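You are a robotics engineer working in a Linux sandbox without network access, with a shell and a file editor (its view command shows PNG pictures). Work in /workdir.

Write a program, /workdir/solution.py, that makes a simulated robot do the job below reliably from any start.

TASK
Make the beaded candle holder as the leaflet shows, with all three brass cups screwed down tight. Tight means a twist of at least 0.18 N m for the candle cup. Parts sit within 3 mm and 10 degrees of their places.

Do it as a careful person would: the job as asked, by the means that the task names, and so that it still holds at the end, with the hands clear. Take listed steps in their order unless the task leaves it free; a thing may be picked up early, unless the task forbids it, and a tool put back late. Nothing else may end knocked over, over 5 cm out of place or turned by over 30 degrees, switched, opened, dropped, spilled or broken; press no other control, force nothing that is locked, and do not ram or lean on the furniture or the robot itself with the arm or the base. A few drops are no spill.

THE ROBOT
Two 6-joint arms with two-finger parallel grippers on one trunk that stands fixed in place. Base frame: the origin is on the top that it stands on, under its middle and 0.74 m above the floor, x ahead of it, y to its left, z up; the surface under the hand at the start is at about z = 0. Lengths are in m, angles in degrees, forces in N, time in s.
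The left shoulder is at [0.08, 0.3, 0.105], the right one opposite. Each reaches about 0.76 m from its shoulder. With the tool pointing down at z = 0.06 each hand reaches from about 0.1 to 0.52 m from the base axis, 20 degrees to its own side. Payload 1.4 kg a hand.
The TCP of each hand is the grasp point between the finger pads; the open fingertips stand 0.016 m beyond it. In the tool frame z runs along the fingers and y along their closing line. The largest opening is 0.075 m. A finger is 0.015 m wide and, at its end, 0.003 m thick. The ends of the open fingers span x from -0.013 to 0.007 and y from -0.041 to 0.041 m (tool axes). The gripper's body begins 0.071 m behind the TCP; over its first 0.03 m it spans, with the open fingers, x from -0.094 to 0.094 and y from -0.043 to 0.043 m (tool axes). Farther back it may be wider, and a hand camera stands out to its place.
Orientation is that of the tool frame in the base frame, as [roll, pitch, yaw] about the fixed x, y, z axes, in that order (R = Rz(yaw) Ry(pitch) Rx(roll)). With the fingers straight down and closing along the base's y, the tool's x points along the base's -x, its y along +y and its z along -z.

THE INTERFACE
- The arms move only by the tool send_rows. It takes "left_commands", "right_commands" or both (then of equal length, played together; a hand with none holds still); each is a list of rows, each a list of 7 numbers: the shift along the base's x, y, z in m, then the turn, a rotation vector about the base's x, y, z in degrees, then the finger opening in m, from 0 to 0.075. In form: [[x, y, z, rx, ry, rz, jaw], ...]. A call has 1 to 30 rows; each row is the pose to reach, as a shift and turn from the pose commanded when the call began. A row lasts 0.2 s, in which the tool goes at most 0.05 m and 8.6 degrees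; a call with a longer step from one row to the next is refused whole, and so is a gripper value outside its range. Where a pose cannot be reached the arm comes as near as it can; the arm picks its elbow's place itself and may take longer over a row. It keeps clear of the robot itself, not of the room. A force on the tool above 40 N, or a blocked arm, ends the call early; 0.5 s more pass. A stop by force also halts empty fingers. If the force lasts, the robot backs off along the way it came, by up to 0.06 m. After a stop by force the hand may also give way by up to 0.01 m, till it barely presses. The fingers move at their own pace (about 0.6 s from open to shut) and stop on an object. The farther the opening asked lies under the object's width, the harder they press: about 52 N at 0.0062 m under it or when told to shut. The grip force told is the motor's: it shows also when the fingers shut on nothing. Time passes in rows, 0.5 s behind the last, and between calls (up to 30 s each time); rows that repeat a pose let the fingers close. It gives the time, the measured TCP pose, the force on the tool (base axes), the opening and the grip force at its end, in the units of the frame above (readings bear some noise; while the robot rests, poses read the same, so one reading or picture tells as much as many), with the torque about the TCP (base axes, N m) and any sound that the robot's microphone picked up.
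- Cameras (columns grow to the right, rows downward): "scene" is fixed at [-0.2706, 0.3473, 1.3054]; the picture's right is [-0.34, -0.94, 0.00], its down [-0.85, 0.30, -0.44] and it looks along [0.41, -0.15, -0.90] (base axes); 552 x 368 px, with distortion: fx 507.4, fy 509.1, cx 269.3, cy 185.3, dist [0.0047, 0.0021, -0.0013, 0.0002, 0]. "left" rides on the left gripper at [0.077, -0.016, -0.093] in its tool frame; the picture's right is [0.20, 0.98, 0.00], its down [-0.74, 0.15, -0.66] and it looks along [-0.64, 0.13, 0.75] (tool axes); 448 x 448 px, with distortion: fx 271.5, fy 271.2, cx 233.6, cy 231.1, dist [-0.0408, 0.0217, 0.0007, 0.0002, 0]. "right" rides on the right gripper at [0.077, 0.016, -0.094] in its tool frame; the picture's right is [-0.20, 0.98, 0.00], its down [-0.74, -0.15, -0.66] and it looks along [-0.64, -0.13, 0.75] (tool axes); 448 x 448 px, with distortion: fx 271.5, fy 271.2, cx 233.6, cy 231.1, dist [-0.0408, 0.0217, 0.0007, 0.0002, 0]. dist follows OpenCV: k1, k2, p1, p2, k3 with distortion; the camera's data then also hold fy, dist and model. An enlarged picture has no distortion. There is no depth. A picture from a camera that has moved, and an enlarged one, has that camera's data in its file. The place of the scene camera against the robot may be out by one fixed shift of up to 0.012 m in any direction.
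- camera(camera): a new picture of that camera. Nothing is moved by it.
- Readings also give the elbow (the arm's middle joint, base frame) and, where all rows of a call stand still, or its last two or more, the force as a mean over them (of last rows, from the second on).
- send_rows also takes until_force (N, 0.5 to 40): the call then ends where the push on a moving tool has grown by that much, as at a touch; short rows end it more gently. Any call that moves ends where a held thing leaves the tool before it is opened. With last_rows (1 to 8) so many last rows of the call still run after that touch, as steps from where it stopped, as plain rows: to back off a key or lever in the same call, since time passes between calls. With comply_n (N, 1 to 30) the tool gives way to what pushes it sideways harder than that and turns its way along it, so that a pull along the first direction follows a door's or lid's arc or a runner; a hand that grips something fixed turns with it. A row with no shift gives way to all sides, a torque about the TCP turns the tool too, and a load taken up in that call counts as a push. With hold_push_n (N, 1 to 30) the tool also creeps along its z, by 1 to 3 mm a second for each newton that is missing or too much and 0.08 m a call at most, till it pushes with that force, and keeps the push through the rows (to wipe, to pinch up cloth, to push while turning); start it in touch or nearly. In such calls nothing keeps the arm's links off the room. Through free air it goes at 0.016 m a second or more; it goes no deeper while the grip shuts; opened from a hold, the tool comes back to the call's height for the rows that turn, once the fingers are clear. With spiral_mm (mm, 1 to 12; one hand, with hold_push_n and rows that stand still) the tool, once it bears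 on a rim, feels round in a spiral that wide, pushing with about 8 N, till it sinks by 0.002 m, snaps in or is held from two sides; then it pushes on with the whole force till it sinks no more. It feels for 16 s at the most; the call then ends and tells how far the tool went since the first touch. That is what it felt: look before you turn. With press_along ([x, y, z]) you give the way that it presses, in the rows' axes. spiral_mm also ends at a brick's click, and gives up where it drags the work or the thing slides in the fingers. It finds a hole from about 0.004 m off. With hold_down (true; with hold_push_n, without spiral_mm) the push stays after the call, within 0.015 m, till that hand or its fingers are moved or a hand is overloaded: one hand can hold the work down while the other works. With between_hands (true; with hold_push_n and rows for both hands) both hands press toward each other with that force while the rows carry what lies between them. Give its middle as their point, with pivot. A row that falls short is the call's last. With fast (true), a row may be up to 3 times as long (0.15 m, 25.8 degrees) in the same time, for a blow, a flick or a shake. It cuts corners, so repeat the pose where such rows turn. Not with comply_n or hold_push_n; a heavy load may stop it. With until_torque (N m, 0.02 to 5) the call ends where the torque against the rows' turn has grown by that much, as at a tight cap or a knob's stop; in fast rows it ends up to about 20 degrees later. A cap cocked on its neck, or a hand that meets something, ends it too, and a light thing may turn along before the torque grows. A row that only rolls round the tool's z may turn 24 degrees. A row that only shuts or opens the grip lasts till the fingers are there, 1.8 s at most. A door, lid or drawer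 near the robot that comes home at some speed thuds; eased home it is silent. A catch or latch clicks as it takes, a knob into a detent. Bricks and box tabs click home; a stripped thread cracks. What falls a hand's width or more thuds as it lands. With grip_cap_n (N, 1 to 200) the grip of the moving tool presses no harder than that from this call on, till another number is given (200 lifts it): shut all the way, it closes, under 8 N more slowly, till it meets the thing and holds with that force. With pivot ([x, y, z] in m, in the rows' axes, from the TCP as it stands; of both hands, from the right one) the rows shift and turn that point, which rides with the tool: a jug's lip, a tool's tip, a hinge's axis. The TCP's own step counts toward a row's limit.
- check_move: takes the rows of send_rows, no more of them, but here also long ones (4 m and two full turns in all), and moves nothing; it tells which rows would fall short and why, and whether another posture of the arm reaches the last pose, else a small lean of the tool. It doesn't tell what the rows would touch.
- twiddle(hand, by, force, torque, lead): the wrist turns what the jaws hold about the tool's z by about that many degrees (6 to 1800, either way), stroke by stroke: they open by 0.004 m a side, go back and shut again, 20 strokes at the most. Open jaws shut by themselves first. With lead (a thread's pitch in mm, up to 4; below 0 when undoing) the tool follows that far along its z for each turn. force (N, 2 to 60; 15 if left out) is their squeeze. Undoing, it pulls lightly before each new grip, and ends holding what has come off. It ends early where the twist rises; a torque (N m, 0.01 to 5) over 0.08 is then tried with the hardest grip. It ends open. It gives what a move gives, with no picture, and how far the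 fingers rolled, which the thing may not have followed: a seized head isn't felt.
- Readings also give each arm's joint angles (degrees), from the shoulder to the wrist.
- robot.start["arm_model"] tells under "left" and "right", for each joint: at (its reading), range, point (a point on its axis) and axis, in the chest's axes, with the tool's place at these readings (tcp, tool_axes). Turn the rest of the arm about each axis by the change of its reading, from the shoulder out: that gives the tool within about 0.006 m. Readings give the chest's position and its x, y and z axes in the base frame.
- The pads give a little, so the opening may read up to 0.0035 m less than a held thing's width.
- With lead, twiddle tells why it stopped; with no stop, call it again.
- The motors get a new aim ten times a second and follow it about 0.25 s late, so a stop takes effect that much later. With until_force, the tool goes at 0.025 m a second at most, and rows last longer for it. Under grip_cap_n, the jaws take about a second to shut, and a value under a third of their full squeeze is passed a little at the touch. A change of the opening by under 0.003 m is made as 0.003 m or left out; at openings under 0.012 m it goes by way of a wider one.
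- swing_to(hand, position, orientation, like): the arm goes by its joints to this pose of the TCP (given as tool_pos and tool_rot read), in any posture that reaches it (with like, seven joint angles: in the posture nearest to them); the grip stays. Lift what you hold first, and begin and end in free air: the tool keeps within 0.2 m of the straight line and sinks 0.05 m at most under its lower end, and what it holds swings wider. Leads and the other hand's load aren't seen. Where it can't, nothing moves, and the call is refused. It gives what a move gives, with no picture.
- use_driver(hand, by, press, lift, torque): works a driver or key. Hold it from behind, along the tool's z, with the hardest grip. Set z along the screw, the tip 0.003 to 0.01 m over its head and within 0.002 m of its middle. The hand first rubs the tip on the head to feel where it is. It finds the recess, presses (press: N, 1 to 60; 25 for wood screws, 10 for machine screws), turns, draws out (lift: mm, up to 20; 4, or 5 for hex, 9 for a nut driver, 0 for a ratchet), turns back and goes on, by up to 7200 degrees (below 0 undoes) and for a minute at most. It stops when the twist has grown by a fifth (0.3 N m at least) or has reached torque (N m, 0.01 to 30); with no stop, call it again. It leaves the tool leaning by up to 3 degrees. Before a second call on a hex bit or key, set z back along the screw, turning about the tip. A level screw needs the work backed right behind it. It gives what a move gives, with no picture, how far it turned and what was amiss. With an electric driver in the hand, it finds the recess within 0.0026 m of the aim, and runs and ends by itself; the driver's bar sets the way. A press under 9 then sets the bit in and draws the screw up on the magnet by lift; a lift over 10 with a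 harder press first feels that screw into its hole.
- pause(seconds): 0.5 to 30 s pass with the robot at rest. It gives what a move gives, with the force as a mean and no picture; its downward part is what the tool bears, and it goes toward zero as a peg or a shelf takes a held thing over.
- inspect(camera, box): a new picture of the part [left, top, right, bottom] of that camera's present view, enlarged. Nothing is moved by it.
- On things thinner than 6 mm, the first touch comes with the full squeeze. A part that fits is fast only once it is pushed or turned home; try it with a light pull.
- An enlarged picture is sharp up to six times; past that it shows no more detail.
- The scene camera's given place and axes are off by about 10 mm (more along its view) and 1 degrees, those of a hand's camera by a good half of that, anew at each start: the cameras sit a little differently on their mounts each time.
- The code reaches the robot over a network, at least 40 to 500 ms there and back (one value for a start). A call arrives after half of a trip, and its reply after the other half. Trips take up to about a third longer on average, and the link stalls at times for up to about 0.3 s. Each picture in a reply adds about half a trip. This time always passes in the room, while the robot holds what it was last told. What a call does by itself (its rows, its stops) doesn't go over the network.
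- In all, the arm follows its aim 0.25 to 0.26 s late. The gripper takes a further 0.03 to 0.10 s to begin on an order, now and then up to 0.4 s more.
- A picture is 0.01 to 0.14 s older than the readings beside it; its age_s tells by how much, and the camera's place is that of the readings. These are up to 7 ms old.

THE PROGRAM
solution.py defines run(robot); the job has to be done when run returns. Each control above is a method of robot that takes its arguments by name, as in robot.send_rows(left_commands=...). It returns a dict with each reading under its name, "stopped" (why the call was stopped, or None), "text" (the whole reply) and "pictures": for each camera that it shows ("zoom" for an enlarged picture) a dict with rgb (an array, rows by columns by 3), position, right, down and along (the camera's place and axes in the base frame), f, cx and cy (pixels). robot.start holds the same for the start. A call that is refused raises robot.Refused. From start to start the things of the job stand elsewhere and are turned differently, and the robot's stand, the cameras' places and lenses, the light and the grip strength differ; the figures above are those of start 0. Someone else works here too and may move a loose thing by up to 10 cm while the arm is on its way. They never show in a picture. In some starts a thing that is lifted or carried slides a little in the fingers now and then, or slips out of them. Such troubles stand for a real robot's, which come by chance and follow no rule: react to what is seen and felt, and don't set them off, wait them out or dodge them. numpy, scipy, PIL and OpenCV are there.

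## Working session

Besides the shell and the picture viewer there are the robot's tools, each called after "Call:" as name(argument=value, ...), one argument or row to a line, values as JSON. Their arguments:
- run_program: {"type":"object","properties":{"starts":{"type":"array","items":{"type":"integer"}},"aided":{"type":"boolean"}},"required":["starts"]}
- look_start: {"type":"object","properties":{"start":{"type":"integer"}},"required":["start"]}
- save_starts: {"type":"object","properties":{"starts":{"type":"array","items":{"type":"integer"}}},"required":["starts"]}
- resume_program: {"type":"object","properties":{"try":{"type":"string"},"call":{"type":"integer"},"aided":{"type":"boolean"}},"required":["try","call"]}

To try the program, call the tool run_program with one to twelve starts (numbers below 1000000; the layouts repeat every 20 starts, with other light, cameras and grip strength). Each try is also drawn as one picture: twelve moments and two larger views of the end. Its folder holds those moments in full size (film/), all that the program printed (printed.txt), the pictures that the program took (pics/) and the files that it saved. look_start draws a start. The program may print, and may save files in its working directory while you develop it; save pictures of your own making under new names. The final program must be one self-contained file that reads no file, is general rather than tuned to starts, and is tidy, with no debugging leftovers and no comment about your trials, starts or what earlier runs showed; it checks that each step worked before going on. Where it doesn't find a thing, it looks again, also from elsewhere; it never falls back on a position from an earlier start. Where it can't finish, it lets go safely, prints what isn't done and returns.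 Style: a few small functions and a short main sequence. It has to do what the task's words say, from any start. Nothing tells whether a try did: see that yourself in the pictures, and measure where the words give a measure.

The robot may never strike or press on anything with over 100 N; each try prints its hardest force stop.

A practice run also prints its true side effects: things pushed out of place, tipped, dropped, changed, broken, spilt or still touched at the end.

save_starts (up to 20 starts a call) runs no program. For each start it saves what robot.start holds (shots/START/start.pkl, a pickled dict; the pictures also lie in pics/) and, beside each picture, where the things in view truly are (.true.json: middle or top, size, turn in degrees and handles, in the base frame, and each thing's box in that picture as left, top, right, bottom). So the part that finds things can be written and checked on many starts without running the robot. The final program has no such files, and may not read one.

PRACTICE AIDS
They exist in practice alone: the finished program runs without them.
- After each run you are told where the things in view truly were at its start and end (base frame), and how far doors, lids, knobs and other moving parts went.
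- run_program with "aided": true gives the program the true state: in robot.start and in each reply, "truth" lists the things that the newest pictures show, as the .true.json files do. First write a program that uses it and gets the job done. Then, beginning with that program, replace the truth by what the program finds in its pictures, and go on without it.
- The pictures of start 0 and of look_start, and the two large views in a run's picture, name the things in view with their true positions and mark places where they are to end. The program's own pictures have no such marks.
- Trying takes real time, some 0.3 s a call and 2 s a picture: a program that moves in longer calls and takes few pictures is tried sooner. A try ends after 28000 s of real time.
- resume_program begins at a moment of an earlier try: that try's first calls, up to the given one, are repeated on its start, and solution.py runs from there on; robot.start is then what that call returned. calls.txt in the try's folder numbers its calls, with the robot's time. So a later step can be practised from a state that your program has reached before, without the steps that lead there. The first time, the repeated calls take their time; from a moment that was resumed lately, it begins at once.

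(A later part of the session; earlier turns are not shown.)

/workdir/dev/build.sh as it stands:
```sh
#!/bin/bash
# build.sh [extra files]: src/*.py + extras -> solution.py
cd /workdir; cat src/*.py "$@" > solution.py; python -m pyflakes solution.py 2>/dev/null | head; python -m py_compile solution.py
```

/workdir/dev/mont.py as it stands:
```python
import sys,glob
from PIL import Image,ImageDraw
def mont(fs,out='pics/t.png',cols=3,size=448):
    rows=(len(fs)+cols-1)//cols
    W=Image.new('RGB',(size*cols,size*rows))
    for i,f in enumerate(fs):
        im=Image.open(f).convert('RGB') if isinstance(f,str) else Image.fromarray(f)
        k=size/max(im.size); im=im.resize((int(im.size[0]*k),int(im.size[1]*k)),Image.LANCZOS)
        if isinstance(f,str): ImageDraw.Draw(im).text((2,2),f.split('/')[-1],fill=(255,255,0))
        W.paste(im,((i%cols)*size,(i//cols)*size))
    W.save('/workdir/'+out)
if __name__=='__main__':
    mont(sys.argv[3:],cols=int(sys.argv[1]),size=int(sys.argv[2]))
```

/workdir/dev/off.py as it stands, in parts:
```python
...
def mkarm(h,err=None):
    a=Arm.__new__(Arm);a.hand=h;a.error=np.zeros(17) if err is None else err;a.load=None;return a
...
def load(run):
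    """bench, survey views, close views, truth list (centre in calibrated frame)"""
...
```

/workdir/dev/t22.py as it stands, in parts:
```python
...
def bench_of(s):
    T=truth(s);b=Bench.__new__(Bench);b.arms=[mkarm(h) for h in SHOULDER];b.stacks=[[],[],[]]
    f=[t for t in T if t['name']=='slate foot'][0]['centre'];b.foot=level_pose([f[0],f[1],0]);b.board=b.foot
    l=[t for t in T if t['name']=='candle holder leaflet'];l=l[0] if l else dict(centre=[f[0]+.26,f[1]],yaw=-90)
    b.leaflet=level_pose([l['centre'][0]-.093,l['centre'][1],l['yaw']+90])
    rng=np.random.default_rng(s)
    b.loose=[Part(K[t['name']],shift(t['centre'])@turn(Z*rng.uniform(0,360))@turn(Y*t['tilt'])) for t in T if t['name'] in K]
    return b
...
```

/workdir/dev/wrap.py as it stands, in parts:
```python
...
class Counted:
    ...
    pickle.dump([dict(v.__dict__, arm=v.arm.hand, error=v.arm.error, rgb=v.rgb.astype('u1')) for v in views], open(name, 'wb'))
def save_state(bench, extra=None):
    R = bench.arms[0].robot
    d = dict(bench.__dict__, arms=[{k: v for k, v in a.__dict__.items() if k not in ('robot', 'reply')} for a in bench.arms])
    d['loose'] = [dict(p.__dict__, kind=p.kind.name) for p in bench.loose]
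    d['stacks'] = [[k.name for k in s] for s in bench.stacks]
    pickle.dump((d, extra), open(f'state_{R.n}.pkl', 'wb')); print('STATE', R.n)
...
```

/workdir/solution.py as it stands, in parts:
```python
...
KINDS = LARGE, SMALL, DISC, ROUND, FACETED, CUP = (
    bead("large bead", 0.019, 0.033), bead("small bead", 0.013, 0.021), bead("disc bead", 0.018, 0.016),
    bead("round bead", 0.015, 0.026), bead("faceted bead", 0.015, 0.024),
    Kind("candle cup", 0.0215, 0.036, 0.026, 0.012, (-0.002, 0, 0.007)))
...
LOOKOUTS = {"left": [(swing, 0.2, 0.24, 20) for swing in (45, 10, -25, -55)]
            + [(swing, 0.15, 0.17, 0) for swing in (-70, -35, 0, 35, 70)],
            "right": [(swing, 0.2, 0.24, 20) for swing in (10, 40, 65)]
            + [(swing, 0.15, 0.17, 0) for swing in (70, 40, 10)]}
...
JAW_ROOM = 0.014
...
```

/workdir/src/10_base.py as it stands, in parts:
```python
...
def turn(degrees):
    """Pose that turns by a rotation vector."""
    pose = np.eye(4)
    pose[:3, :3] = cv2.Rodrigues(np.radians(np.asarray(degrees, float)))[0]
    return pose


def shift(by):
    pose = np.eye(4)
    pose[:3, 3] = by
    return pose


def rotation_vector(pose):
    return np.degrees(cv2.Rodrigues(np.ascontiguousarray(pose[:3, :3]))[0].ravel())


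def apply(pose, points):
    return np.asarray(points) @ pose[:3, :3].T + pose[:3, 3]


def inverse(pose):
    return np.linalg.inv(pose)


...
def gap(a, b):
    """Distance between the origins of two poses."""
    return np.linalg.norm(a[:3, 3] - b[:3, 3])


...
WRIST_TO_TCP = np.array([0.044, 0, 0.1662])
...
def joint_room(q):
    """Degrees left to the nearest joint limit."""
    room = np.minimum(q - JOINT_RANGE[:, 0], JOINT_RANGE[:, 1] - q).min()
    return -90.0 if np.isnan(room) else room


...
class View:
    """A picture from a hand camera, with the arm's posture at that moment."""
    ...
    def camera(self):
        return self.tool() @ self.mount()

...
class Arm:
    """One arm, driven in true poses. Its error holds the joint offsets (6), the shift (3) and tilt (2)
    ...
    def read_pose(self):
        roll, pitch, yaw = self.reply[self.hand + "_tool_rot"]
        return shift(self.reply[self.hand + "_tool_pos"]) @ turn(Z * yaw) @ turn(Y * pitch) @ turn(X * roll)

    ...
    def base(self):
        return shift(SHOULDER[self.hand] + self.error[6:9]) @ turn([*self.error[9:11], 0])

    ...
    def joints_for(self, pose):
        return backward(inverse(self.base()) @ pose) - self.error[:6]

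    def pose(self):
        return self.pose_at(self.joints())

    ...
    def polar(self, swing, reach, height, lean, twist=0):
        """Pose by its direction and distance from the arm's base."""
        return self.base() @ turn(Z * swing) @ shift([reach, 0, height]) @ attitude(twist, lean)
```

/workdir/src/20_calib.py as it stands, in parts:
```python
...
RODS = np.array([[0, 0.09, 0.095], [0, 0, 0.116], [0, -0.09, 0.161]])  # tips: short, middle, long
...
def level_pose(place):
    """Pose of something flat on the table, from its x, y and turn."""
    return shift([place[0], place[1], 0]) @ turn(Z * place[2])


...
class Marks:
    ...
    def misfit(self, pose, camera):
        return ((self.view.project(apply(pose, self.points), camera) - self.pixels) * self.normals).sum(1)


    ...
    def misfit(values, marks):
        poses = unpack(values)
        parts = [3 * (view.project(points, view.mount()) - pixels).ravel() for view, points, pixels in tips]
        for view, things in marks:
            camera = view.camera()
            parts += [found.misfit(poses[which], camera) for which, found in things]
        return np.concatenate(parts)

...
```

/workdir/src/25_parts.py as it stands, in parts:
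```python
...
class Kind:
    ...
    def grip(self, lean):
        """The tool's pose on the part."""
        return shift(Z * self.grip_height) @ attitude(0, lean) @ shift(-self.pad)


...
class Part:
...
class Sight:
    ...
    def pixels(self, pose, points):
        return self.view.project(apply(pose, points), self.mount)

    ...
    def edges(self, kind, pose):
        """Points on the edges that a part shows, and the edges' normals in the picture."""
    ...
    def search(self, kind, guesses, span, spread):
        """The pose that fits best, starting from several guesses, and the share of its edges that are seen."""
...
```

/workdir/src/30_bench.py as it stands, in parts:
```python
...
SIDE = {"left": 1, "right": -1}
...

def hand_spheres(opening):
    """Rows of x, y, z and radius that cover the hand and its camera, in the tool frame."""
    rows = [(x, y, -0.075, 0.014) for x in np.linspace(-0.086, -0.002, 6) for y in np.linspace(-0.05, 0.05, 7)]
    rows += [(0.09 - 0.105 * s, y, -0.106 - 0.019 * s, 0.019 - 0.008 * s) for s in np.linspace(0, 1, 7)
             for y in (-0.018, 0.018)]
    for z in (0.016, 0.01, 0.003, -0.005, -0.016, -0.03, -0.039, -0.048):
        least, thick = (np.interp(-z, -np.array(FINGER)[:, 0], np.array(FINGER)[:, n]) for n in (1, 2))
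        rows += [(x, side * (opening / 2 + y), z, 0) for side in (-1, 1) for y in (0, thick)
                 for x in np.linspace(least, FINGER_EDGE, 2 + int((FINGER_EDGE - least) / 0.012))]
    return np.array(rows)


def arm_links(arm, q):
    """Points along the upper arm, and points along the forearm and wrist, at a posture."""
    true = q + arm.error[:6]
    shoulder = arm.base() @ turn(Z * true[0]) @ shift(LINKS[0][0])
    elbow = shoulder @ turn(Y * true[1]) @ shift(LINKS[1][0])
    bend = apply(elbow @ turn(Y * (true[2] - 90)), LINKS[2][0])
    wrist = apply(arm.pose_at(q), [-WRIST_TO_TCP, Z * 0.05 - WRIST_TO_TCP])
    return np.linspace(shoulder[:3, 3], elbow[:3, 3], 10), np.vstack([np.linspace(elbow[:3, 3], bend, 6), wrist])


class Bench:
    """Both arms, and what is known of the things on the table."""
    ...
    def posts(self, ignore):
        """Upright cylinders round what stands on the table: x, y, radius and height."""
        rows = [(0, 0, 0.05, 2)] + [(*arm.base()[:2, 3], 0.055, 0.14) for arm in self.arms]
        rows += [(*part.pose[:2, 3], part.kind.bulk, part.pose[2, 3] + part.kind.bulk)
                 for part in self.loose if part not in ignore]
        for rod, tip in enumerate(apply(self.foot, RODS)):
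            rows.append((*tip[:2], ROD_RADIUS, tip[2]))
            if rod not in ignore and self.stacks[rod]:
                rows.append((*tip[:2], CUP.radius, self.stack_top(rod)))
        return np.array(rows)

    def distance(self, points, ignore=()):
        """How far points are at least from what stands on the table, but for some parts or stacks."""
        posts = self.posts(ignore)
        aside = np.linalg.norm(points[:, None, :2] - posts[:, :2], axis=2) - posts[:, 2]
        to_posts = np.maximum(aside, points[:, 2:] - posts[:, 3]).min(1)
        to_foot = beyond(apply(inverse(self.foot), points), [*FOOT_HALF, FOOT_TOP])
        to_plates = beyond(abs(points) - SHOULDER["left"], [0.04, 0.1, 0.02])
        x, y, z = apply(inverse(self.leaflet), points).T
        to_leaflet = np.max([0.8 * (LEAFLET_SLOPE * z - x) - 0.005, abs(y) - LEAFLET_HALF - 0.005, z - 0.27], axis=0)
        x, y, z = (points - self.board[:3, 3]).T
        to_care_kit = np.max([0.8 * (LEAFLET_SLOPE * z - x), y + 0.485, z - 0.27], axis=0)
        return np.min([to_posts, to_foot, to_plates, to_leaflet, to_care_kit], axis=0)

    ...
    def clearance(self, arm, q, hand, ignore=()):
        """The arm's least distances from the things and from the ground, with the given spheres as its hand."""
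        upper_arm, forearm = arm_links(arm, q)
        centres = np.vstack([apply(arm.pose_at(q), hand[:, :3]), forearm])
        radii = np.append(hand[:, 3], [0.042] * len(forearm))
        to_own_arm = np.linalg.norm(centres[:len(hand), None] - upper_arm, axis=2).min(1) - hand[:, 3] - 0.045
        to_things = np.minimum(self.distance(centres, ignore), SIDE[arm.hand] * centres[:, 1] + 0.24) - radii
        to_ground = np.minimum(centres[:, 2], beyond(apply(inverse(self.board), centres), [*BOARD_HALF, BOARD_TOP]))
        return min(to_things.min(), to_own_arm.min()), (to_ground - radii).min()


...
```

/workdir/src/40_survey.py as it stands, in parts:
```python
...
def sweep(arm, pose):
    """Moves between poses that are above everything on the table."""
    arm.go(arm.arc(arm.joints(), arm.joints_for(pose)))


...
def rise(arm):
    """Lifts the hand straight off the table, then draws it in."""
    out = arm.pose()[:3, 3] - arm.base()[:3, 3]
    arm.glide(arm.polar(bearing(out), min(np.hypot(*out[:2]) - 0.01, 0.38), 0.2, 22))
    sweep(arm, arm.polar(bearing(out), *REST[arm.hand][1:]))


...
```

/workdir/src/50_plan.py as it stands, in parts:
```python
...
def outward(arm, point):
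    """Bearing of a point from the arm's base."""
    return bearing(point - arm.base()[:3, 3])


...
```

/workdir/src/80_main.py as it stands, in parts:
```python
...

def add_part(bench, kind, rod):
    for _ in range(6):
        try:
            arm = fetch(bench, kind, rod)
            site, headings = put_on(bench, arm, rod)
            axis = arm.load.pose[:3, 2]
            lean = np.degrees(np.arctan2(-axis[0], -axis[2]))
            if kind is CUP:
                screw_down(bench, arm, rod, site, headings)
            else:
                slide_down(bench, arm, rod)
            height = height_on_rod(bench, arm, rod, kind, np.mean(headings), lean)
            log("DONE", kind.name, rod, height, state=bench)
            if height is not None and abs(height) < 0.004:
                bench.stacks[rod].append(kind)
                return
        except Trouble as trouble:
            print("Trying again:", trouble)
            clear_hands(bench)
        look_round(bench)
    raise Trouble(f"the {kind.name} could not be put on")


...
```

```bash
cd /workdir && cat > dev/log.py <<'E'


def log(*a, **k): pass
E
cat > dev/e8.py <<'E'
def run(robot):
    R=Counted(robot);b=Bench(R);a=b.arms[0]
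    rise(a);sweep(a,a.polar(0,.2,.1,10))
    o=a.read_pose()
    def row(p): return [*(p-o)[:3,3],*rotation_vector(p@inverse(o)),.04]
    r=R.check_move(left_commands=[row(a.polar(0,x,.02,10)) for x in (.2,.18,.16,.14,.12,.1,.14,.2)])
    print({k:v for k,v in r.items() if k!='pictures'})
    r=R.check_move(left_commands=[row(a.polar(0,.2,.02,10))])
    print({k:v for k,v in r.items() if k!='pictures'})
    r=R.check_move(left_commands=[row(a.polar(0,.1,.02,20))])
    print({k:v for k,v in r.items() if k!='pictures'})
E
dev/build.sh dev/wrap.py dev/log.py dev/e8.py
```

```text
(no output)
```

Call:
run_program(
  starts=[6],
)

```text
start 6: the program ran to its end; ended at 8 s after 6 calls; force stops 0; side effects: none; picture: runs/019_start6/film.png
truly, at the start (base frame, m): large bead middle [0.231, -0.008, 0.029], turned 60.0 degrees; small bead middle [0.154, 0.565, 0.011], turned -131.0 degrees; large bead middle [0.333, 0.44, 0.029], turned 177.0 degrees; disc bead middle [0.316, -0.122, 0.008], turned -58.0 degrees; round bead middle [0.139, 0.138, 0.013], turned -8.0 degrees; large bead middle [0.504, -0.167, 0.017], turned -5.0 degrees; round bead middle [0.194, 0.101, 0.025], turned 68.0 degrees; disc bead middle [0.335, 0.577, 0.008], turned -179.0 degrees; faceted bead middle [0.15, 0.419, 0.012], turned -134.0 degrees; small bead middle [0.234, 0.17, 0.023], turned -112.0 degrees; candle cup middle [0.394, 0.35, 0.03], turned -146.0 degrees; candle cup middle [0.306, 0.026, 0.03], turned -152.0 degrees; candle cup middle [0.396, 0.064, 0.03], turned 24.0 degrees; slate foot middle [0.305, 0.235, 0.086], turned -90.0 degrees; candle board middle [0.305, 0.235, 0.006], turned -90.0 degrees; polish bottle middle [0.195, -0.41, 0.041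], turned -90.0 degrees
truly, at the end (base frame, m): large bead middle [0.231, -0.008, 0.029], turned 60.0 degrees; small bead middle [0.154, 0.565, 0.011], turned -131.0 degrees; large bead middle [0.333, 0.44, 0.029], turned 177.0 degrees; disc bead middle [0.316, -0.122, 0.008], turned -58.0 degrees; round bead middle [0.139, 0.138, 0.013], turned -8.0 degrees; large bead middle [0.504, -0.167, 0.017], turned -5.0 degrees; round bead middle [0.194, 0.101, 0.025], turned 68.0 degrees; disc bead middle [0.335, 0.577, 0.008], turned -179.0 degrees; faceted bead middle [0.15, 0.419, 0.012], turned -134.0 degrees; small bead middle [0.234, 0.17, 0.023], turned -112.0 degrees; candle cup middle [0.394, 0.35, 0.03], turned -146.0 degrees; candle cup middle [0.306, 0.026, 0.03], turned -152.0 degrees; candle cup middle [0.396, 0.064, 0.03], turned 24.0 degrees; slate foot middle [0.305, 0.235, 0.086], turned -90.0 degrees; candle board middle [0.305, 0.235, 0.006], turned -90.0 degrees; polish bottle middle [0.195, -0.41, 0.041], turned -90.0 degrees
{'stopped': None, 'text': "left hand would fall short: row 2, 3, 4, 5, 6, 7, 8 (row 2: the arm would meet the robot's body; short by 0.007 m and 0.0 degrees; another posture of the arm reaches the last pose)", 'left hand would fall short': "row 2, 3, 4, 5, 6, 7, 8 (row 2: the arm would meet the robot's body; short by 0.007 m and 0.0 degrees; another posture of the arm reaches the last pose)"}
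{'stopped': None, 'text': 'every row is in reach', 'every row is in reach': ''}
{'stopped': None, 'text': "left hand would fall short: row 1 (row 1: the arm would meet the robot's body; short by 0.088 m and 7.0 degrees; no clear posture reaches the last pose from here)", 'left hand would fall short': "row 1 (row 1: the arm would meet the robot's body; short by 0.088 m and 7.0 degrees; no clear posture reaches the last pose from here)"}
```

```bash
cd /workdir && cat > dev/e8.py <<'E'
import re
def run(robot):
    R=Counted(robot);b=Bench(R);a=b.arms[0]
    rise(a);sweep(a,a.polar(0,.28,.1,0))
    o=a.read_pose();out=[]
    def row(p): return [*(p-o)[:3,3],*rotation_vector(p@inverse(o)),.04]
    rs=np.linspace(.28,.077,30)
    for sw,z in ((0,.02),(0,.08),(0,.16),(-50,.02),(50,.02)):
        for lean in (-40,-30,-20,-10,0,10,25,40):
            for tw in (-120,-100,-80,-60,-30,0,30,60,80,100,120):
                if sw and (tw%60 or lean%20): continue
                P=[a.polar(sw,x,z,lean,tw) for x in rs];ok=[joint_room(a.joints_for(p))>1 for p in P]
                if not any(ok): continue
                P=P[ok.index(True):];rr=rs[ok.index(True):]
                t=R.check_move(left_commands=[row(p) for p in P])['text']
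                m=re.search(r'\(row (\d+): ([^;]*);',t)
                out.append((sw,z,lean,tw,rr[int(m[1])-1] if m else 0,m[2] if m else '',t))
    pickle.dump(out,open('lim.pkl','wb'))
E
dev/build.sh dev/wrap.py dev/log.py dev/e8.py
```

```text
(no output)
```

Call:
run_program(
  starts=[6],
)

```text
start 6: the program ran to its end; ended at 69 s after 255 calls; force stops 0; side effects: none; picture: runs/020_start6/film.png
truly, at the start (base frame, m): large bead middle [0.231, -0.008, 0.029], turned 60.0 degrees; small bead middle [0.154, 0.565, 0.011], turned -131.0 degrees; large bead middle [0.333, 0.44, 0.029], turned 177.0 degrees; disc bead middle [0.316, -0.122, 0.008], turned -58.0 degrees; round bead middle [0.139, 0.138, 0.013], turned -8.0 degrees; large bead middle [0.504, -0.167, 0.017], turned -5.0 degrees; round bead middle [0.194, 0.101, 0.025], turned 68.0 degrees; disc bead middle [0.335, 0.577, 0.008], turned -179.0 degrees; faceted bead middle [0.15, 0.419, 0.012], turned -134.0 degrees; small bead middle [0.234, 0.17, 0.023], turned -112.0 degrees; candle cup middle [0.394, 0.35, 0.03], turned -146.0 degrees; candle cup middle [0.306, 0.026, 0.03], turned -152.0 degrees; candle cup middle [0.396, 0.064, 0.03], turned 24.0 degrees; slate foot middle [0.305, 0.235, 0.086], turned -90.0 degrees; candle board middle [0.305, 0.235, 0.006], turned -90.0 degrees; polish bottle middle [0.195, -0.41, 0.041], turned -90.0 degrees
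truly, at the end (base frame, m): large bead middle [0.231, -0.008, 0.029], turned 60.0 degrees; small bead middle [0.154, 0.565, 0.011], turned -131.0 degrees; large bead middle [0.333, 0.44, 0.029], turned 177.0 degrees; disc bead middle [0.316, -0.122, 0.008], turned -58.0 degrees; round bead middle [0.139, 0.138, 0.013], turned -8.0 degrees; large bead middle [0.504, -0.167, 0.017], turned -5.0 degrees; round bead middle [0.194, 0.101, 0.025], turned 68.0 degrees; disc bead middle [0.335, 0.577, 0.008], turned -179.0 degrees; faceted bead middle [0.15, 0.419, 0.012], turned -134.0 degrees; small bead middle [0.234, 0.17, 0.023], turned -112.0 degrees; candle cup middle [0.394, 0.35, 0.03], turned -146.0 degrees; candle cup middle [0.306, 0.026, 0.03], turned -152.0 degrees; candle cup middle [0.396, 0.064, 0.03], turned 24.0 degrees; slate foot middle [0.305, 0.235, 0.086], turned -90.0 degrees; candle board middle [0.305, 0.235, 0.006], turned -90.0 degrees; polish bottle middle [0.195, -0.41, 0.041], turned -90.0 degrees
```

```bash
cd /workdir && python - <<'E'
import pickle,collections
o=pickle.load(open('runs/020_start6/lim.pkl','rb'))
W={w:chr(97+i) for i,w in enumerate(collections.Counter(e[5] for e in o))};print(W)
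for key in dict.fromkeys(e[:2] for e in o):
    print(key)
    for lean in (-40,-30,-20,-10,0,10,25,40):
        d={e[3]:f'{e[4]*1e3:4.0f}{W[e[5]]}' for e in o if e[:2]==key and e[2]==lean}
        if d: print(f'{lean:4d}',*[d.get(t,'    -') for t in (-120,-100,-80,-60,-30,0,30,60,80,100,120)])
E
```

```text
{"the arm would meet the robot's body": 'a', '': 'b', 'joint 6 at its end (1 is at the shoulder)': 'c', 'joint 4 at its end (1 is at the shoulder)': 'd'}
(0, 0.02)
 -40  126a  112a   91a   91a   84a   77a    0b    0b   84a  112a  119a
 -30  147a  112a   91a   98a   98a   91a    0b    0b   98a  112a  133a
 -20  147a  112a  105a   98a  119a  112a    0b   77a  105a  119a  140a
 -10  140a  119a  112a   91a  133a  133a   77a   98a  112a  119a  140a
   0  140a  119a  119a  105a  147a  154a   98a  112a  119a  126a  140a
  10  140a  126a  119a  112a  161a  175a  105a  119a  126a  126a  140a
  25     -  126a  119a  119a  168a  189a  105a  126a  126a  126a     -
  40     -     -  119a  119a  168a  182a  161a  119a  119c     -     -
(0, 0.08)
 -40  140a  119a   98a   91a   77a    0b    0b   91a  105a  119a  140a
 -30  140a  112a  105a   91a   84a   77a    0b   91a  105a  119a  147a
 -20  140a  112a  105a   98a   91a   84a    0b   98a  105a  119a  147a
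 -10  140a  112a  112a   98a   98a   98a   77a   98a  112a  112a  140a
   0  133a  112a  112a  105a  119a  119a   77a  105a  112a  119a  133a
  10  126a  112a  119a  112a  133a  147a   84a  112a  119a  112a  126a
  25     -  112a  119a  119a  154a  182a   91a  119a  119a  112a     -
  40     -     -  119a  133a  182a  210a  112a  126a  119c     -     -
(0, 0.16)
 -40  161d  189d     -     -     -     -     -     -     -  189d  154d
 -30  147d  175d     -     -     -     -     -     -     -  168d  147d
 -20  147d  154d     -     -     -     -     -     -     -  154d  147d
 -10  147d  147d  154d     -     -     -     -     -  154d  147d  147d
   0  161d  147d  133d  119d  112d  105d  112d  119d  133d  147d  161d
  10     -  168d  133d  105d   84d   77d   84d  105d  133d  168d     -
  25     -     -  154d  112d    0b    0b    0b  112d  161d     -     -
  40     -     -  210d  140d   98d    0b   98d  140d  210d     -     -
(-50, 0.02)
 -40  189a     -     -  126a     -   84a     -    0b     -     -  133a
 -20  196a     -     -  133a     -  112a     -   77a     -     -  140a
   0  161a     -     -  133a     -  154a     -  105a     -     -  140a
  40     -     -     -  133a     -  231a     -  140a     -     -     -
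(50, 0.02)
 -40  133a     -     -   91a     -   84a     -  126a     -     -  182a
 -20  133a     -     -   98a     -  112a     -  133a     -     -  196a
   0  140a     -     -  105a     -  154a     -  133a     -     -  161a
  40     -     -     -  133a     -  182a     -  133a     -     -     -
```

```bash
cd /workdir && cat > dev/t23.py <<'E'
from off import *
o=pickle.load(open('runs/020_start6/lim.pkl','rb'));a=mkarm('left')
H=hand_spheres(.04);cam=H[42:56];cam=cam[cam[:,1]<0];body=H[:42];fin=H[56:]
post=np.linspace([.06,.3,0],[.06,.3,.105],12)
def d(S,T,L): return (np.linalg.norm(apply(T,S[:,:3])[:,None]-L,axis=2).min(1)-S[:,3]).min()*1e3
for sw,z,lean,tw,r,why,t in o:
    if 'meet' not in why or lean not in(-30,-10,10,25) or sw or tw in(-100,100) or z>.1: continue
    T=a.polar(sw,r+.0035,z,lean,tw);q=a.joints_for(T);up,fo=arm_links(a,q)
    W=np.array([[*(-WRIST_TO_TCP+Z*k),0] for k in (0,.03,.06)])
    print(z,lean,tw,round(r*1e3),'| post c%3.0f b%3.0f f%3.0f w%3.0f | up c%3.0f b%3.0f w%3.0f'%(d(cam,T,post),d(body,T,post),d(fin,T,post),d(W,T,post),d(cam,T,up),d(body,T,up),d(W,T,up)),q.round().astype(int))
E
python dev/t23.py
```

```text
0.02 -30 -120 147 | post c102 b 67 f 70 w131 | up c 84 b 59 w113 [-49 -17 155  52  28  68]
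0.02 -30 -80 91 | post c 71 b 56 f 48 w142 | up c 50 b 41 w123 [-46  -4 147  63  16  30]
0.02 -30 -60 98 | post c 72 b 84 f 74 w167 | up c 41 b 67 w148 [-33   3 141  64  13  24]
0.02 -30 -30 98 | post c 69 b113 f 79 w186 | up c 26 b 96 w167 [-16   8 135  66   7  12]
0.02 -30 0 91 | post c 70 b120 f 83 w186 | up c 26 b102 w166 [  0   8 135  67   0   0]
0.02 -30 80 98 | post c109 b 62 f 54 w148 | up c 91 b 46 w129 [ 44  -3 146  62 -17 -32]
0.02 -30 120 133 | post c126 b 54 f 58 w120 | up c108 b 48 w102 [ 54 -18 156  55 -27 -63]
0.02 -10 -120 140 | post c106 b 61 f 64 w125 | up c 89 b 44 w105 [-30 -31 153  57  10  90]
0.02 -10 -80 112 | post c 87 b 59 f 58 w141 | up c 73 b 40 w121 [-29 -21 149  59   8  51]
0.02 -10 -60 91 | post c 55 b 56 f 53 w137 | up c 43 b 37 w117 [-26 -21 149  61   6  34]
0.02 -10 -30 133 | post c 59 b120 f118 w193 | up c 36 b102 w173 [-10  -6 138  58   3  19]
0.02 -10 0 133 | post c 58 b138 f128 w199 | up c 33 b118 w179 [  0  -5 136  58   0   0]
0.02 -10 30 77 | post c 49 b 71 f 63 w138 | up c 38 b 52 w118 [ 14 -20 148  61  -3 -16]
0.02 -10 60 98 | post c 94 b 62 f 59 w143 | up c 83 b 43 w123 [ 24 -19 148  60  -6 -35]
0.02 -10 80 112 | post c121 b 59 f 58 w141 | up c107 b 40 w121 [ 29 -21 149  59  -8 -51]
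0.02 -10 120 140 | post c140 b 61 f 64 w125 | up c121 b 44 w105 [ 30 -31 153  57 -10 -90]
0.02 10 -120 140 | post c127 b 60 f 64 w136 | up c109 b 43 w116 [ -5 -27 148  63  -9 115]
0.02 10 -80 119 | post c 95 b 57 f 61 w132 | up c 78 b 39 w113 [ -7 -33 151  59 -10  73]
0.02 10 -60 112 | post c 69 b 54 f 58 w133 | up c 55 b 36 w113 [ -6 -35 152  57  -8  54]
0.02 10 -30 161 | post c 54 b121 f129 w188 | up c 39 b102 w169 [ -2 -20 144  47  -5  27]
0.02 10 0 175 | post c 55 b153 f164 w205 | up c 36 b134 w185 [  0 -16 142  44   0   0]
0.02 10 30 105 | post c 55 b 69 f 79 w133 | up c 48 b 52 w114 [  3 -36 152  55   4 -26]
0.02 10 60 119 | post c109 b 61 f 65 w139 | up c 95 b 42 w120 [  6 -32 151  56   8 -54]
0.02 10 80 126 | post c136 b 64 f 68 w139 | up c118 b 46 w119 [  6 -30 150  58  10 -74]
0.02 10 120 140 | post c157 b 60 f 64 w136 | up c137 b 43 w116 [   5  -27  148   63    9 -115]
0.02 25 -80 119 | post c 98 b 57 f 61 w125 | up c 79 b 38 w107 [ 14 -32 151  63 -25  95]
0.02 25 -60 119 | post c 76 b 50 f 58 w124 | up c 58 b 34 w105 [ 14 -39 154  58 -24  72]
0.02 25 -30 168 | post c 52 b110 f125 w167 | up c 43 b 92 w148 [  6 -33 152  40 -14  33]
0.02 25 0 189 | post c 50 b149 f167 w183 | up c 37 b130 w165 [  0 -29 151  33   0   0]
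0.02 25 30 105 | post c 56 b 50 f 68 w108 | up c 45 b 38 w 90 [-10 -54 158  56  16 -38]
0.02 25 60 126 | post c116 b 57 f 65 w131 | up c 99 b 40 w112 [-13 -37 153  56  24 -71]
0.02 25 80 126 | post c139 b 64 f 68 w132 | up c119 b 45 w113 [-14 -30 150  62  25 -94]
0.08 -30 -120 140 | post c120 b 62 f 65 w134 | up c100 b 43 w115 [-52 -25 145  72  28  65]
0.08 -30 -80 105 | post c120 b 76 f 63 w160 | up c 70 b 53 w140 [-43 -10 136  79  18  33]
0.08 -30 -60 91 | post c112 b 86 f 68 w167 | up c 44 b 62 w145 [-34  -7 134  80  13  23]
0.08 -30 -30 84 | post c106 b108 f 65 w178 | up c 24 b 84 w155 [-17  -3 130  82   6  11]
0.08 -30 0 77 | post c107 b112 f 69 w177 | up c 26 b 87 w154 [  0  -3 130  82   0   0]
0.08 -30 60 91 | post c133 b 86 f 68 w167 | up c 79 b 62 w145 [ 34  -7 134  80 -13 -23]
0.08 -30 80 105 | post c146 b 76 f 63 w160 | up c106 b 53 w140 [ 43 -10 136  79 -18 -33]
0.08 -30 120 147 | post c156 b 68 f 70 w139 | up c138 b 49 w121 [ 49 -25 145  71 -28 -68]
0.08 -10 -120 140 | post c136 b 69 f 65 w144 | up c119 b 52 w127 [-30 -34 141  73  10  90]
0.08 -10 -80 112 | post c119 b 73 f 62 w158 | up c 93 b 55 w140 [-29 -26 137  75   8  51]
0.08 -10 -60 98 | post c100 b 76 f 64 w160 | up c 62 b 57 w142 [-24 -24 136  76   6  35]
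0.08 -10 -30 98 | post c 83 b100 f 83 w174 | up c 27 b 81 w154 [-12 -19 133  76   3  17]
0.08 -10 0 98 | post c 83 b112 f 94 w178 | up c 25 b 94 w159 [  0 -18 132  75   0   0]
0.08 -10 30 77 | post c 92 b 84 f 62 w155 | up c 47 b 66 w137 [ 14 -25 137  78  -3 -16]
0.08 -10 60 98 | post c125 b 76 f 64 w160 | up c 97 b 57 w142 [ 24 -24 136  76  -6 -35]
0.08 -10 80 112 | post c147 b 73 f 62 w158 | up c127 b 55 w140 [ 29 -26 137  75  -8 -51]
0.08 -10 120 140 | post c164 b 69 f 65 w144 | up c148 b 52 w127 [ 30 -34 141  73 -10 -90]
0.08 10 -120 126 | post c144 b 74 f 63 w148 | up c126 b 55 w131 [ -6 -33 137  80  -9 114]
0.08 10 -80 119 | post c121 b 73 f 64 w156 | up c106 b 57 w140 [ -7 -35 138  74 -10  73]
0.08 10 -60 112 | post c 95 b 70 f 62 w156 | up c 81 b 55 w140 [ -6 -36 138  72  -8  54]
0.08 10 -30 133 | post c 63 b105 f105 w181 | up c 41 b 88 w164 [ -3 -31 136  66  -5  27]
0.08 10 0 147 | post c 60 b134 f138 w196 | up c 35 b115 w178 [  0 -27 134  63   0   0]
0.08 10 30 84 | post c 75 b 68 f 64 w140 | up c 56 b 54 w125 [  4 -44 141  74   4 -26]
0.08 10 60 112 | post c123 b 70 f 62 w156 | up c112 b 55 w140 [  6 -36 138  72   8 -54]
0.08 10 80 119 | post c150 b 73 f 64 w156 | up c136 b 57 w140 [  7 -35 138  74  10 -73]
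0.08 10 120 126 | post c168 b 74 f 63 w148 | up c152 b 55 w131 [   6  -33  137   80    9 -114]
0.08 25 -80 119 | post c121 b 70 f 63 w151 | up c105 b 53 w135 [ 14 -34 138  78 -25  95]
0.08 25 -60 119 | post c 93 b 64 f 60 w150 | up c 80 b 49 w135 [ 14 -40 140  73 -24  72]
0.08 25 -30 154 | post c 51 b105 f112 w178 | up c 40 b 88 w161 [  7 -39 141  58 -15  34]
0.08 25 0 182 | post c 51 b148 f161 w202 | up c 35 b129 w184 [  0 -34 140  50   0   0]
0.08 25 30 91 | post c 66 b 54 f 59 w127 | up c 60 b 43 w114 [-13 -56 144  72  17 -40]
0.08 25 60 119 | post c123 b 64 f 60 w150 | up c109 b 49 w135 [-14 -40 140  73  24 -72]
0.08 25 80 119 | post c150 b 70 f 63 w151 | up c133 b 53 w135 [-14 -34 138  78  25 -95]
```

```bash
cd /workdir && python - <<'E'
import re
def sub(p,a,b,n=1):
    s=open(p).read();assert s.count(a)>=1,(p,a);open(p,'w').write(s.replace(a,b) if n==0 else s.replace(a,b,n))
p='src/30_bench.py'
sub(p,'def hand_spheres(opening):','def hand_spheres(arm, opening):')
sub(p,'''    rows += [(0.09 - 0.105 * s, y, -0.106 - 0.019 * s, 0.019 - 0.008 * s) for s in np.linspace(0, 1, 7)
             for y in (-0.018, 0.018)]
''','''    rows += [(0.09 - 0.105 * s, -0.018 * SIDE[arm.hand], -0.106 - 0.019 * s, 0.019 - 0.008 * s)
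             for s in np.linspace(0, 1, 7)]
''')
sub(p,'''    """Points along the upper arm, and points along the forearm and wrist, at a posture."""''','''    """Spheres that cover the base and upper arm at a posture, and the centres of some round forearm and wrist."""''')
sub(p,'''    return np.linspace(shoulder[:3, 3], elbow[:3, 3], 10), np.vstack([np.linspace(elbow[:3, 3], bend, 6), wrist])
''','''    upper = np.vstack([np.linspace([*arm.base()[:3, 3], 0.061], [*apply(arm.base(), Z * 0.1), 0.061], 8),
                       np.linspace([*shoulder[:3, 3], 0.04], [*elbow[:3, 3], 0.04], 12)])
    return upper, np.vstack([np.linspace(elbow[:3, 3], bend, 6), wrist])
''')
sub(p,'''        to_own_arm = np.linalg.norm(centres[:len(hand), None] - upper_arm, axis=2).min(1) - hand[:, 3] - 0.045
''','''        to_own_arm = (np.linalg.norm(centres[:len(hand), None] - upper[:, :3], axis=2) - upper[:, 3]).min(1) - hand[:, 3]
''')
sub(p,"upper_arm, forearm = arm_links","upper, forearm = arm_links")
sub(p,"[(*arm.base()[:2, 3], 0.055, 0.14) for arm in self.arms]","[(*arm.base()[:2, 3], 0.045, 0.12) for arm in self.arms]")
sub(p,"[0.04, 0.1, 0.02]","[0.045, 0.105, 0.025]")
for p in ('src/30_bench.py','src/50_plan.py','src/70_assemble.py'):
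    s=open(p).read();s=re.sub(r'hand_spheres\((?!arm, )','hand_spheres(arm, ',s);open(p,'w').write(s)
E
cat > dev/t23.py <<'E'
from t22 import *
o=pickle.load(open('runs/020_start6/lim.pkl','rb'));b=bench_of(6);b.loose=[];a=b.arms[0];b.foot=b.board=shift([.6,0,0]);b.leaflet=shift([1,0,0]);H=hand_spheres(a,.04)
for key in dict.fromkeys(e[:2] for e in o):
    if key[1]>.1: continue
    print(key)
    for lean in (-40,-30,-20,-10,0,10,25,40):
        d={e[3]:'%4.0f'%(1e3*b.clearance(a,a.joints_for(a.polar(key[0],e[4],key[1],lean,e[3])),H)[0]) for e in o if e[:2]==key and e[2]==lean and 'meet' in e[5]}
        if d: print(f'{lean:4d}|',*[d.get(t,'   -') for t in (-120,-100,-80,-60,-30,0,30,60,80,100,120)])
E
python dev/t23.py; python dev/t22.py 7 8 15 16 11 10 1
```

```text
(0, 0.02)
 -40|  -21  -15  -10   -8  -19  -15    -    -  -15  -15  -22
 -30|   -3  -12  -16   -2  -16  -15    -    -  -10  -12  -10
 -20|    2  -14   -9    3   -9  -12    -  -13   -9   -7   -4
 -10|   -4   -7   -6  -10   -6   -9  -11   -5   -6   -7   -4
   0|   -4   -8   -4   -7   -8   -9   -8   -0   -4   -1   -4
  10|   -3   -1   -7  -10   -9   -9   -7   -3    0   -1   -3
  25|    -    0   -7  -14  -11  -14  -14   -7   -0    0    -
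  40|    -    -   -8  -20  -13  -32   -1  -20    -    -    -
(0, 0.08)
 -40|   -2   -1   -2   -3  -20    -    -    2    3   -1   -2
 -30|   -0   -6    1    2  -17  -15    -    3    1   -0    5
 -20|    0   -6   -2    8  -17  -18    -    8   -2    0    6
 -10|    3   -5    0    2  -14  -16   -2    2    0   -5    3
   0|    1   -3   -2    1   -6  -14   -1    1   -2    3    1
  10|    2   -1    2   -0   -2   -8    0   -0    2   -1    2
  25|    -    2    0   -3   -9  -10   -6   -3    0    2    -
  40|    -    -   -0    3   -4   -5  -11   -4    -    -    -
(-50, 0.02)
 -40|   -6    -    -   -0    -  -16    -    -    -    -   -9
 -20|    8    -    -    5    -  -12    -  -13    -    -   -4
   0|   15    -    -    9    -   -9    -   -7    -    -   -4
  40|    -    -    -   -7    -   -1    -    0    -    -    -
(50, 0.02)
 -40|   -9    -    -   -8    -  -16    -   -0    -    -  -10
 -20|   -9    -    -    2    -  -12    -    5    -    -    8
   0|   -4    -    -   -7    -   -9    -    9    -    -   15
  40|    -    -    -   -7    -  -32    -   -7    -    -    -
7 [0.305 0.135] l1.0 r1.0 r0.9 l0.9 r1.0 r1.0 r0.8 [l0.4 [ 0.17 -0.03] t41] [l0.6 [0.16 0.23] t0] [l0.8 [0.15 0.39] t0] l0.9 (l25,120) l1.0 (l25,120) l0.9 (l35,120) 5.7
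8 [0.305 0.185] l1.0 l0.9 r0.9 l1.0 l1.0 r1.0 l1.0 l1.0 l1.0 r1.0 l0.9 (l25,120) l0.9 (l25,120) NONE[0.159 0.271] (l35,120) 3.5
15 [0.305 0.085] l1.0 r0.8 r0.8 l0.8 l1.0 l1.0 l0.8 r0.7 l0.4 r1.0 l0.7 (l25,120) r0.8 (l25,120) [l0.3 [0.15 0.29] t0] (l40,120) 7.5
16 [0.305 0.185] l1.0 l1.0 r0.9 l1.0 l1.0 r0.9 r0.7 l0.3 [l0.0 [0.16 0.36] t16] r1.0 l0.9 (l25,120) l0.9 (l25,120) l0.7 (l35,120) 5.5
11 [0.355 0.135] l1.0 l1.0 [r0.5 [ 0.54 -0.2 ] t96] l0.9 l0.8 l1.0 r0.8 l0.8 [l0.2 [0.18 0.34] t74] l1.0 (l25,120) l1.0 (l25,120) l0.9 (l40,120) 4.1
10 [0.355 0.135] l0.9 r1.0 r0.8 [l0.2 [0.52 0.38] t106] l1.0 r1.0 [l0.8 [0.18 0.33] t0] l0.9 l1.0 r0.9 l1.0 (l25,120) l1.0 (l25,120) l0.5 (l40,120) 5.3
1 [0.355 0.135] l1.0 r1.0 r0.8 l1.0 l1.0 l0.9 [l0.5 [0.21 0.3 ] t0] r0.9 r1.0 l1.0 (l25,120) l1.0 (l25,120) r0.7 (l40,120) 4.7
```

```bash
cd /workdir && cat > dev/t24.py <<'E'
from t22 import *
s=int(sys.argv[1]);b=bench_of(s);a=b.arms[0];p=min(b.loose,key=lambda p:np.linalg.norm(p.pose[:2,3]-eval(sys.argv[2])));k=p.kind;H=hand_spheres(a,k.grip_width+JAW_ROOM)
print(k.name,p.pose[:3,3],sorted(round(gap(p.pose,q.pose),3) for q in b.loose)[:3])
p.pose=shift(p.pose[:3,3])
for lean in (-40,-30,-20,-10,0,10,20,30):
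    o=[]
    for tw in range(-20,101,10):
        g=p.pose@turn(Z*(outward(a,p.pose[:3,3])+tw))@k.grip(lean);r=[]
        for z in (0,.02,.05):
            q=a.joints_for(shift(Z*z)@g);r.append((*b.clearance(a,q,H,[p]),joint_room(q)/1e3))
        r=np.min(r,0)*1e3;o.append('%3.0f'%r[0]+('g' if r[1]<0 else 'j' if r[2]<2 else ' '))
    print(f'{lean:4d}|',*o)
E
python dev/t24.py 8 "(.159,.271)"; python dev/t24.py 16 "(.16,.363)"
```

```text
candle cup [0.159 0.271 0.021] [np.float64(0.0), np.float64(0.145), np.float64(0.174)]
 -40| -15j -17j -10j  -6j -10j  -9j -13j -13  -10    2    1  -10  -19 
 -30| -11   -9   -5    1    3    3    3    3    3    5   -6  -14  -20 
 -20| -21  -20  -15   -7    3   13   12   15    7   -3  -11  -17  -21 
 -10| -33  -34  -27  -16   -3   10   19    8   -1  -10  -16  -19  -21 
   0| -40  -47  -37  -21   -9    3    7   -1  -10  -16  -19  -20  -21 
  10| -44  -52  -46  -33  -18   -2   -7  -14  -19  -22  -21  -19  -20 
  20| -51  -60  -53  -38  -21  -13  -21  -26  -28  -26  -21  -18  -20j
  30| -55  -67  -57  -40  -22  -26  -33  -36  -34  -28  -21j -18j -20j
faceted bead [0.16  0.363 0.014] [np.float64(0.0), np.float64(0.051), np.float64(0.186)]
 -40|   4g   1g  -1g  -7g  -9g -13g -15g  -9g  -2g   3g  -5g -12g -14g
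 -30|   1g   1g  -1g  -5g  -9g  -7g  -7g  -7g  -1g   4g  -4g  -7g  -7g
 -20| -11g -10g  -5g  -5g  -7g  -6g  -2g   0g   0g   5g   0g  -4g  -7g
 -10| -23g -24g -18g  -8g  -2g  -2g  -0g   4g   7g   4g  -2g  -5g  -8g
   0| -37  -44  -35g -25g -11g   2g   2g   6g   5g  -2g  -6g  -7g  -9g
  10| -54  -65g -56g -39g -20g  -2g   7g   0g  -5g  -8g  -8g  -7g  -9g
  20| -56  -71g -60g -40g -20g  -1g  -6g -11g -13g -12g  -8g  -6g  -8g
  30| -54  -72g -60g -40g -19g -12g -19g -21g -19g -14g  -8g  -6g  -7g
```

```bash
cd /workdir && sed -i 's/            log("DONE", kind.name, rod, height, state=bench)/            log("DONE", kind.name, rod, height and height * 1e3)/; s/^def add_part(bench, kind, rod):/&\n    log("STEP", kind.name, rod, state=bench)/' src/80_main.py && cat > dev/log.py <<'E'


_R = None; _T = {}
def _fmt(x):
    if isinstance(x, np.ndarray): return '[' + ' '.join('%.1f' % v for v in x.ravel()) + ']'
    if isinstance(x, (float, np.floating)): return '%.4f' % x if abs(x) < .1 else '%.2f' % x
    return str(x)
_LOG = open('log.txt', 'w')
def log(*a, show=None, site=None, truth=None, state=None):
    a = list(a)
    if state is not None: save_state(state)
    if show:
        s, k, p = show; im = np.ascontiguousarray(s.view.rgb.astype('u1'))
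        for u in s.pixels(p, s.edges(k, p)[0]):
            if abs(u).max() < 3e3: cv2.circle(im, (int(u[0] * 16), int(u[1] * 16)), 16, (255, 0, 0), -1, cv2.LINE_AA, 4)
        cv2.imwrite(f'fit_{_R.n:04d}.jpg', im[..., ::-1])
        pickle.dump((dict(s.view.__dict__, arm=s.view.arm.hand, error=s.view.arm.error, load=None, rgb=cv2.imencode('.png', s.view.rgb.astype('u1'))[1]), k.name, p), open(f'fit_{_R.n:04d}.pkl', 'wb'))
    if site:
        marks, p = site; v = marks[-1].view; im = np.ascontiguousarray(v.rgb.astype('u1'))
        for m in marks:
            if m.view is v:
                for u, e in zip(m.pixels, m.misfit(p, v.camera())):
                    cv2.circle(im, (int(u[0] * 16), int(u[1] * 16)), 16, (255, 0, 0) if abs(e) > 1.2 else (0, 0, 255), -1, cv2.LINE_AA, 4)
        cv2.imwrite(f'site_{_R.n:04d}.jpg', im[..., ::-1])
    if truth and _R.truth:
        b, arm, rod = truth
        for t in _R.truth:
            if t['name'] == 'slate foot': _T['foot'] = t
        L = [t for t in _R.truth if arm.load and t['name'] == arm.load.kind.name]
        if L and 'foot' in _T:
            f = _T['foot']; tip = apply(level_pose([*f['centre'][:2], f['yaw'] + 90]), RODS[rod])
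            t = min(L, key=lambda t: np.linalg.norm(t['centre'] - tip))
            a += ['TRUE', (t['centre'] - tip - Z * arm.load.kind.height / 2) * 1e3, t['tilt'], t['yaw']]
    print(_R.n, *map(_fmt, a), file=_LOG, flush=True)
_print = print
def print(*a, **k):
    if 'file' not in k: log('PRINT', *a)
    _print(*a, **k)
def save_state(bench, extra=None):
    d = dict(bench.__dict__, arms=[{k: v for k, v in a.__dict__.items() if k not in ('robot', 'reply', 'wide_view')} for a in bench.arms])
    d['wide'] = [dict(a.wide_view.__dict__, arm=None, rgb=np.zeros((448, 1))) for a in bench.arms]
    d['loose'] = [dict(p.__dict__, kind=p.kind.name) for p in bench.loose]
    d['stacks'] = [[k.name for k in s] for s in bench.stacks]
    pickle.dump((d, extra), open(f'state_{_R.n}.pkl', 'wb'))
def load_state(run, n):
    d, extra = pickle.load(open(f'/workdir/runs/{run}/state_{n}.pkl', 'rb'))
    bench = Bench.__new__(Bench); K = {k.name: k for k in KINDS}
    bench.__dict__.update(d); bench.arms = []
    for e, w in zip(d['arms'], d['wide']):
        a = Arm.__new__(Arm); a.__dict__.update(e, robot=_R, reply=_R.r.pause(seconds=.5))
        a.wide_view = View.__new__(View); a.wide_view.__dict__.update(w, arm=a); bench.arms.append(a)
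    _R.n += 2
    bench.stacks = [[K[k] for k in s] for s in d['stacks']]
    bench.loose = [Part(K[p['kind']], p['pose']) for p in d['loose']]
    return bench
_run = run
def run(robot):
    global _R, Bench, survey, ORDER
    _R = Counted(robot)
    if robot.start['time_s'] > 1:
        name, n = open('/workdir/dev/resume.txt').read().split()
        _R.n = int(n); b = load_state(name, int(n)); _add = add_part; done = [sum(map(len, b.stacks))]
        def add(bench, kind, rod):
            if done[0] > 0: done[0] -= 1
            else: _add(bench, kind, rod)
        globals().update(add_part=add, Bench=lambda r: b, survey=lambda b: None)
    _run(_R)
    log('END', _R.last.get('time_s'))
E
python - <<'E'
s=open('/workdir/dev/wrap.py').read();open('/workdir/dev/wrap.py','w').write(s[:s.index('def save_state')])
E
dev/build.sh dev/wrap.py dev/log.py
```

```text
(no output)
```

Call:
run_program(
  starts=[6],
  aided=true,
)

```text
start 6: the program crashed; ended at 28 s after 19 calls; force stops 0; side effects: none; picture: runs/021_start6/film.png
truly, at the start (base frame, m): large bead middle [0.231, -0.008, 0.029], turned 60.0 degrees; small bead middle [0.154, 0.565, 0.011], turned -131.0 degrees; large bead middle [0.333, 0.44, 0.029], turned 177.0 degrees; disc bead middle [0.316, -0.122, 0.008], turned -58.0 degrees; round bead middle [0.139, 0.138, 0.013], turned -8.0 degrees; large bead middle [0.504, -0.167, 0.017], turned -5.0 degrees; round bead middle [0.194, 0.101, 0.025], turned 68.0 degrees; disc bead middle [0.335, 0.577, 0.008], turned -179.0 degrees; faceted bead middle [0.15, 0.419, 0.012], turned -134.0 degrees; small bead middle [0.234, 0.17, 0.023], turned -112.0 degrees; candle cup middle [0.394, 0.35, 0.03], turned -146.0 degrees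; candle cup middle [0.306, 0.026, 0.03], turned -152.0 degrees; candle cup middle [0.396, 0.064, 0.03], turned 24.0 degrees; slate foot middle [0.305, 0.235, 0.086], turned -90.0 degrees; candle board middle [0.305, 0.235, 0.006], turned -90.0 degrees; polish bottle middle [0.195, -0.41, 0.041], turned -90.0 degrees
truly, at the end (base frame, m): large bead middle [0.231, -0.008, 0.029], turned 60.0 degrees; small bead middle [0.154, 0.565, 0.011], turned -131.0 degrees; large bead middle [0.333, 0.44, 0.029], turned 177.0 degrees; disc bead middle [0.316, -0.122, 0.008], turned -58.0 degrees; round bead middle [0.139, 0.138, 0.013], turned -8.0 degrees; large bead middle [0.504, -0.167, 0.017], turned -5.0 degrees; round bead middle [0.194, 0.101, 0.025], turned 68.0 degrees; disc bead middle [0.335, 0.577, 0.008], turned -179.0 degrees; faceted bead middle [0.15, 0.419, 0.012], turned -134.0 degrees; small bead middle [0.234, 0.17, 0.023], turned -112.0 degrees; candle cup middle [0.394, 0.35, 0.03], turned -146.0 degrees; candle cup middle [0.306, 0.026, 0.03], turned -152.0 degrees; candle cup middle [0.396, 0.064, 0.03], turned 24.0 degrees; slate foot middle [0.305, 0.235, 0.086], turned -90.0 degrees; candle board middle [0.305, 0.235, 0.006], turned -90.0 degrees; polish bottle middle [0.195, -0.41, 0.041], turned -90.0 degrees
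Traceback (most recent call last):
  File "solution.py", line 1578, in run
    _run(_R)
    ~~~~^^^^
  File "solution.py", line 1490, in run
    survey(bench)
    ~~~~~~^^^^^^^
  File "solution.py", line 1011, in survey
    views += look_from(arm, [arm.polar(*lookout) for lookout in LOOKOUTS[arm.hand]])
             ~~~~~~~~~^^^^^^^^^^^^^^^^^^^^^^^^^^^^^^^^^^^^^^^^^^^^^^^^^^^^^^^^^^^^^^
  File "solution.py", line 971, in look_from
    sweep(arm, pose)
    ~~~~~^^^^^^^^^^^
  File "solution.py", line 965, in sweep
    arm.go(arm.arc(arm.joints(), arm.joints_for(pose)))
    ~~~~~~^^^^^^^^^^^^^^^^^^^^^^^^^^^^^^^^^^^^^^^^^^^^^
  File "solution.py", line 286, in go
    raise Trouble("the arm fell short")
<run_path>.Trouble: the arm fell short
```

```bash
cd /workdir && tail -8 runs/021_start6/calls.txt | cut -c1-250; wc -l solution.py; cat > dev/t25.py <<'E'
from t22 import *
b=bench_of(6);b.loose=[]
for a in b.arms:
    for l in LOOKOUTS[a.hand]:
        q=a.joints_for(a.polar(*l));print(a.hand,l,q.round(),np.round(b.clearance(a,q,hand_spheres(a,.075)),3))
E
python dev/t25.py
```

```text
12 19.5 s camera
13 21.4 s send_rows
14 21.6 s camera
15 24.1 s send_rows
16 24.3 s camera
17 26.8 s send_rows
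18 27.0 s camera
19 28.1 s send_rows
1579 solution.py
left (45, 0.2, 0.24, 20) [ 45. -18.  92.  86.   0.  -0.] [0.061 0.211]
left (10, 0.2, 0.24, 20) [ 10. -18.  92.  86.  -0.   0.] [0.061 0.211]
left (-25, 0.2, 0.24, 20) [-25. -18.  92.  86.   0.  -0.] [0.061 0.211]
left (-55, 0.2, 0.24, 20) [-55. -18.  92.  86.  -0.  -0.] [0.061 0.211]
left (-70, 0.15, 0.17, 0) [-70. -16. 108.  88.  -0.  -0.] [0.029 0.142]
left (-35, 0.15, 0.17, 0) [-35. -16. 108.  88.   0.  -0.] [0.029 0.142]
left (0, 0.15, 0.17, 0) [  0. -16. 108.  88.   0.   0.] [0.029 0.142]
left (35, 0.15, 0.17, 0) [ 35. -16. 108.  88.  -0.   0.] [0.029 0.142]
left (70, 0.15, 0.17, 0) [ 70. -16. 108.  88.   0.   0.] [0.029 0.142]
right (10, 0.2, 0.24, 20) [ 10. -18.  92.  86.  -0.   0.] [0.061 0.211]
right (40, 0.2, 0.24, 20) [ 40. -18.  92.  86.   0.  -0.] [0.061 0.211]
right (65, 0.2, 0.24, 20) [ 65. -18.  92.  86.   0.  -0.] [0.054 0.211]
right (70, 0.15, 0.17, 0) [ 70. -16. 108.  88.   0.   0.] [0.029 0.142]
right (40, 0.15, 0.17, 0) [ 40. -16. 108.  88.  -0.  -0.] [0.029 0.142]
right (10, 0.15, 0.17, 0) [ 10. -16. 108.  88.  -0.   0.] [0.029 0.154]
```

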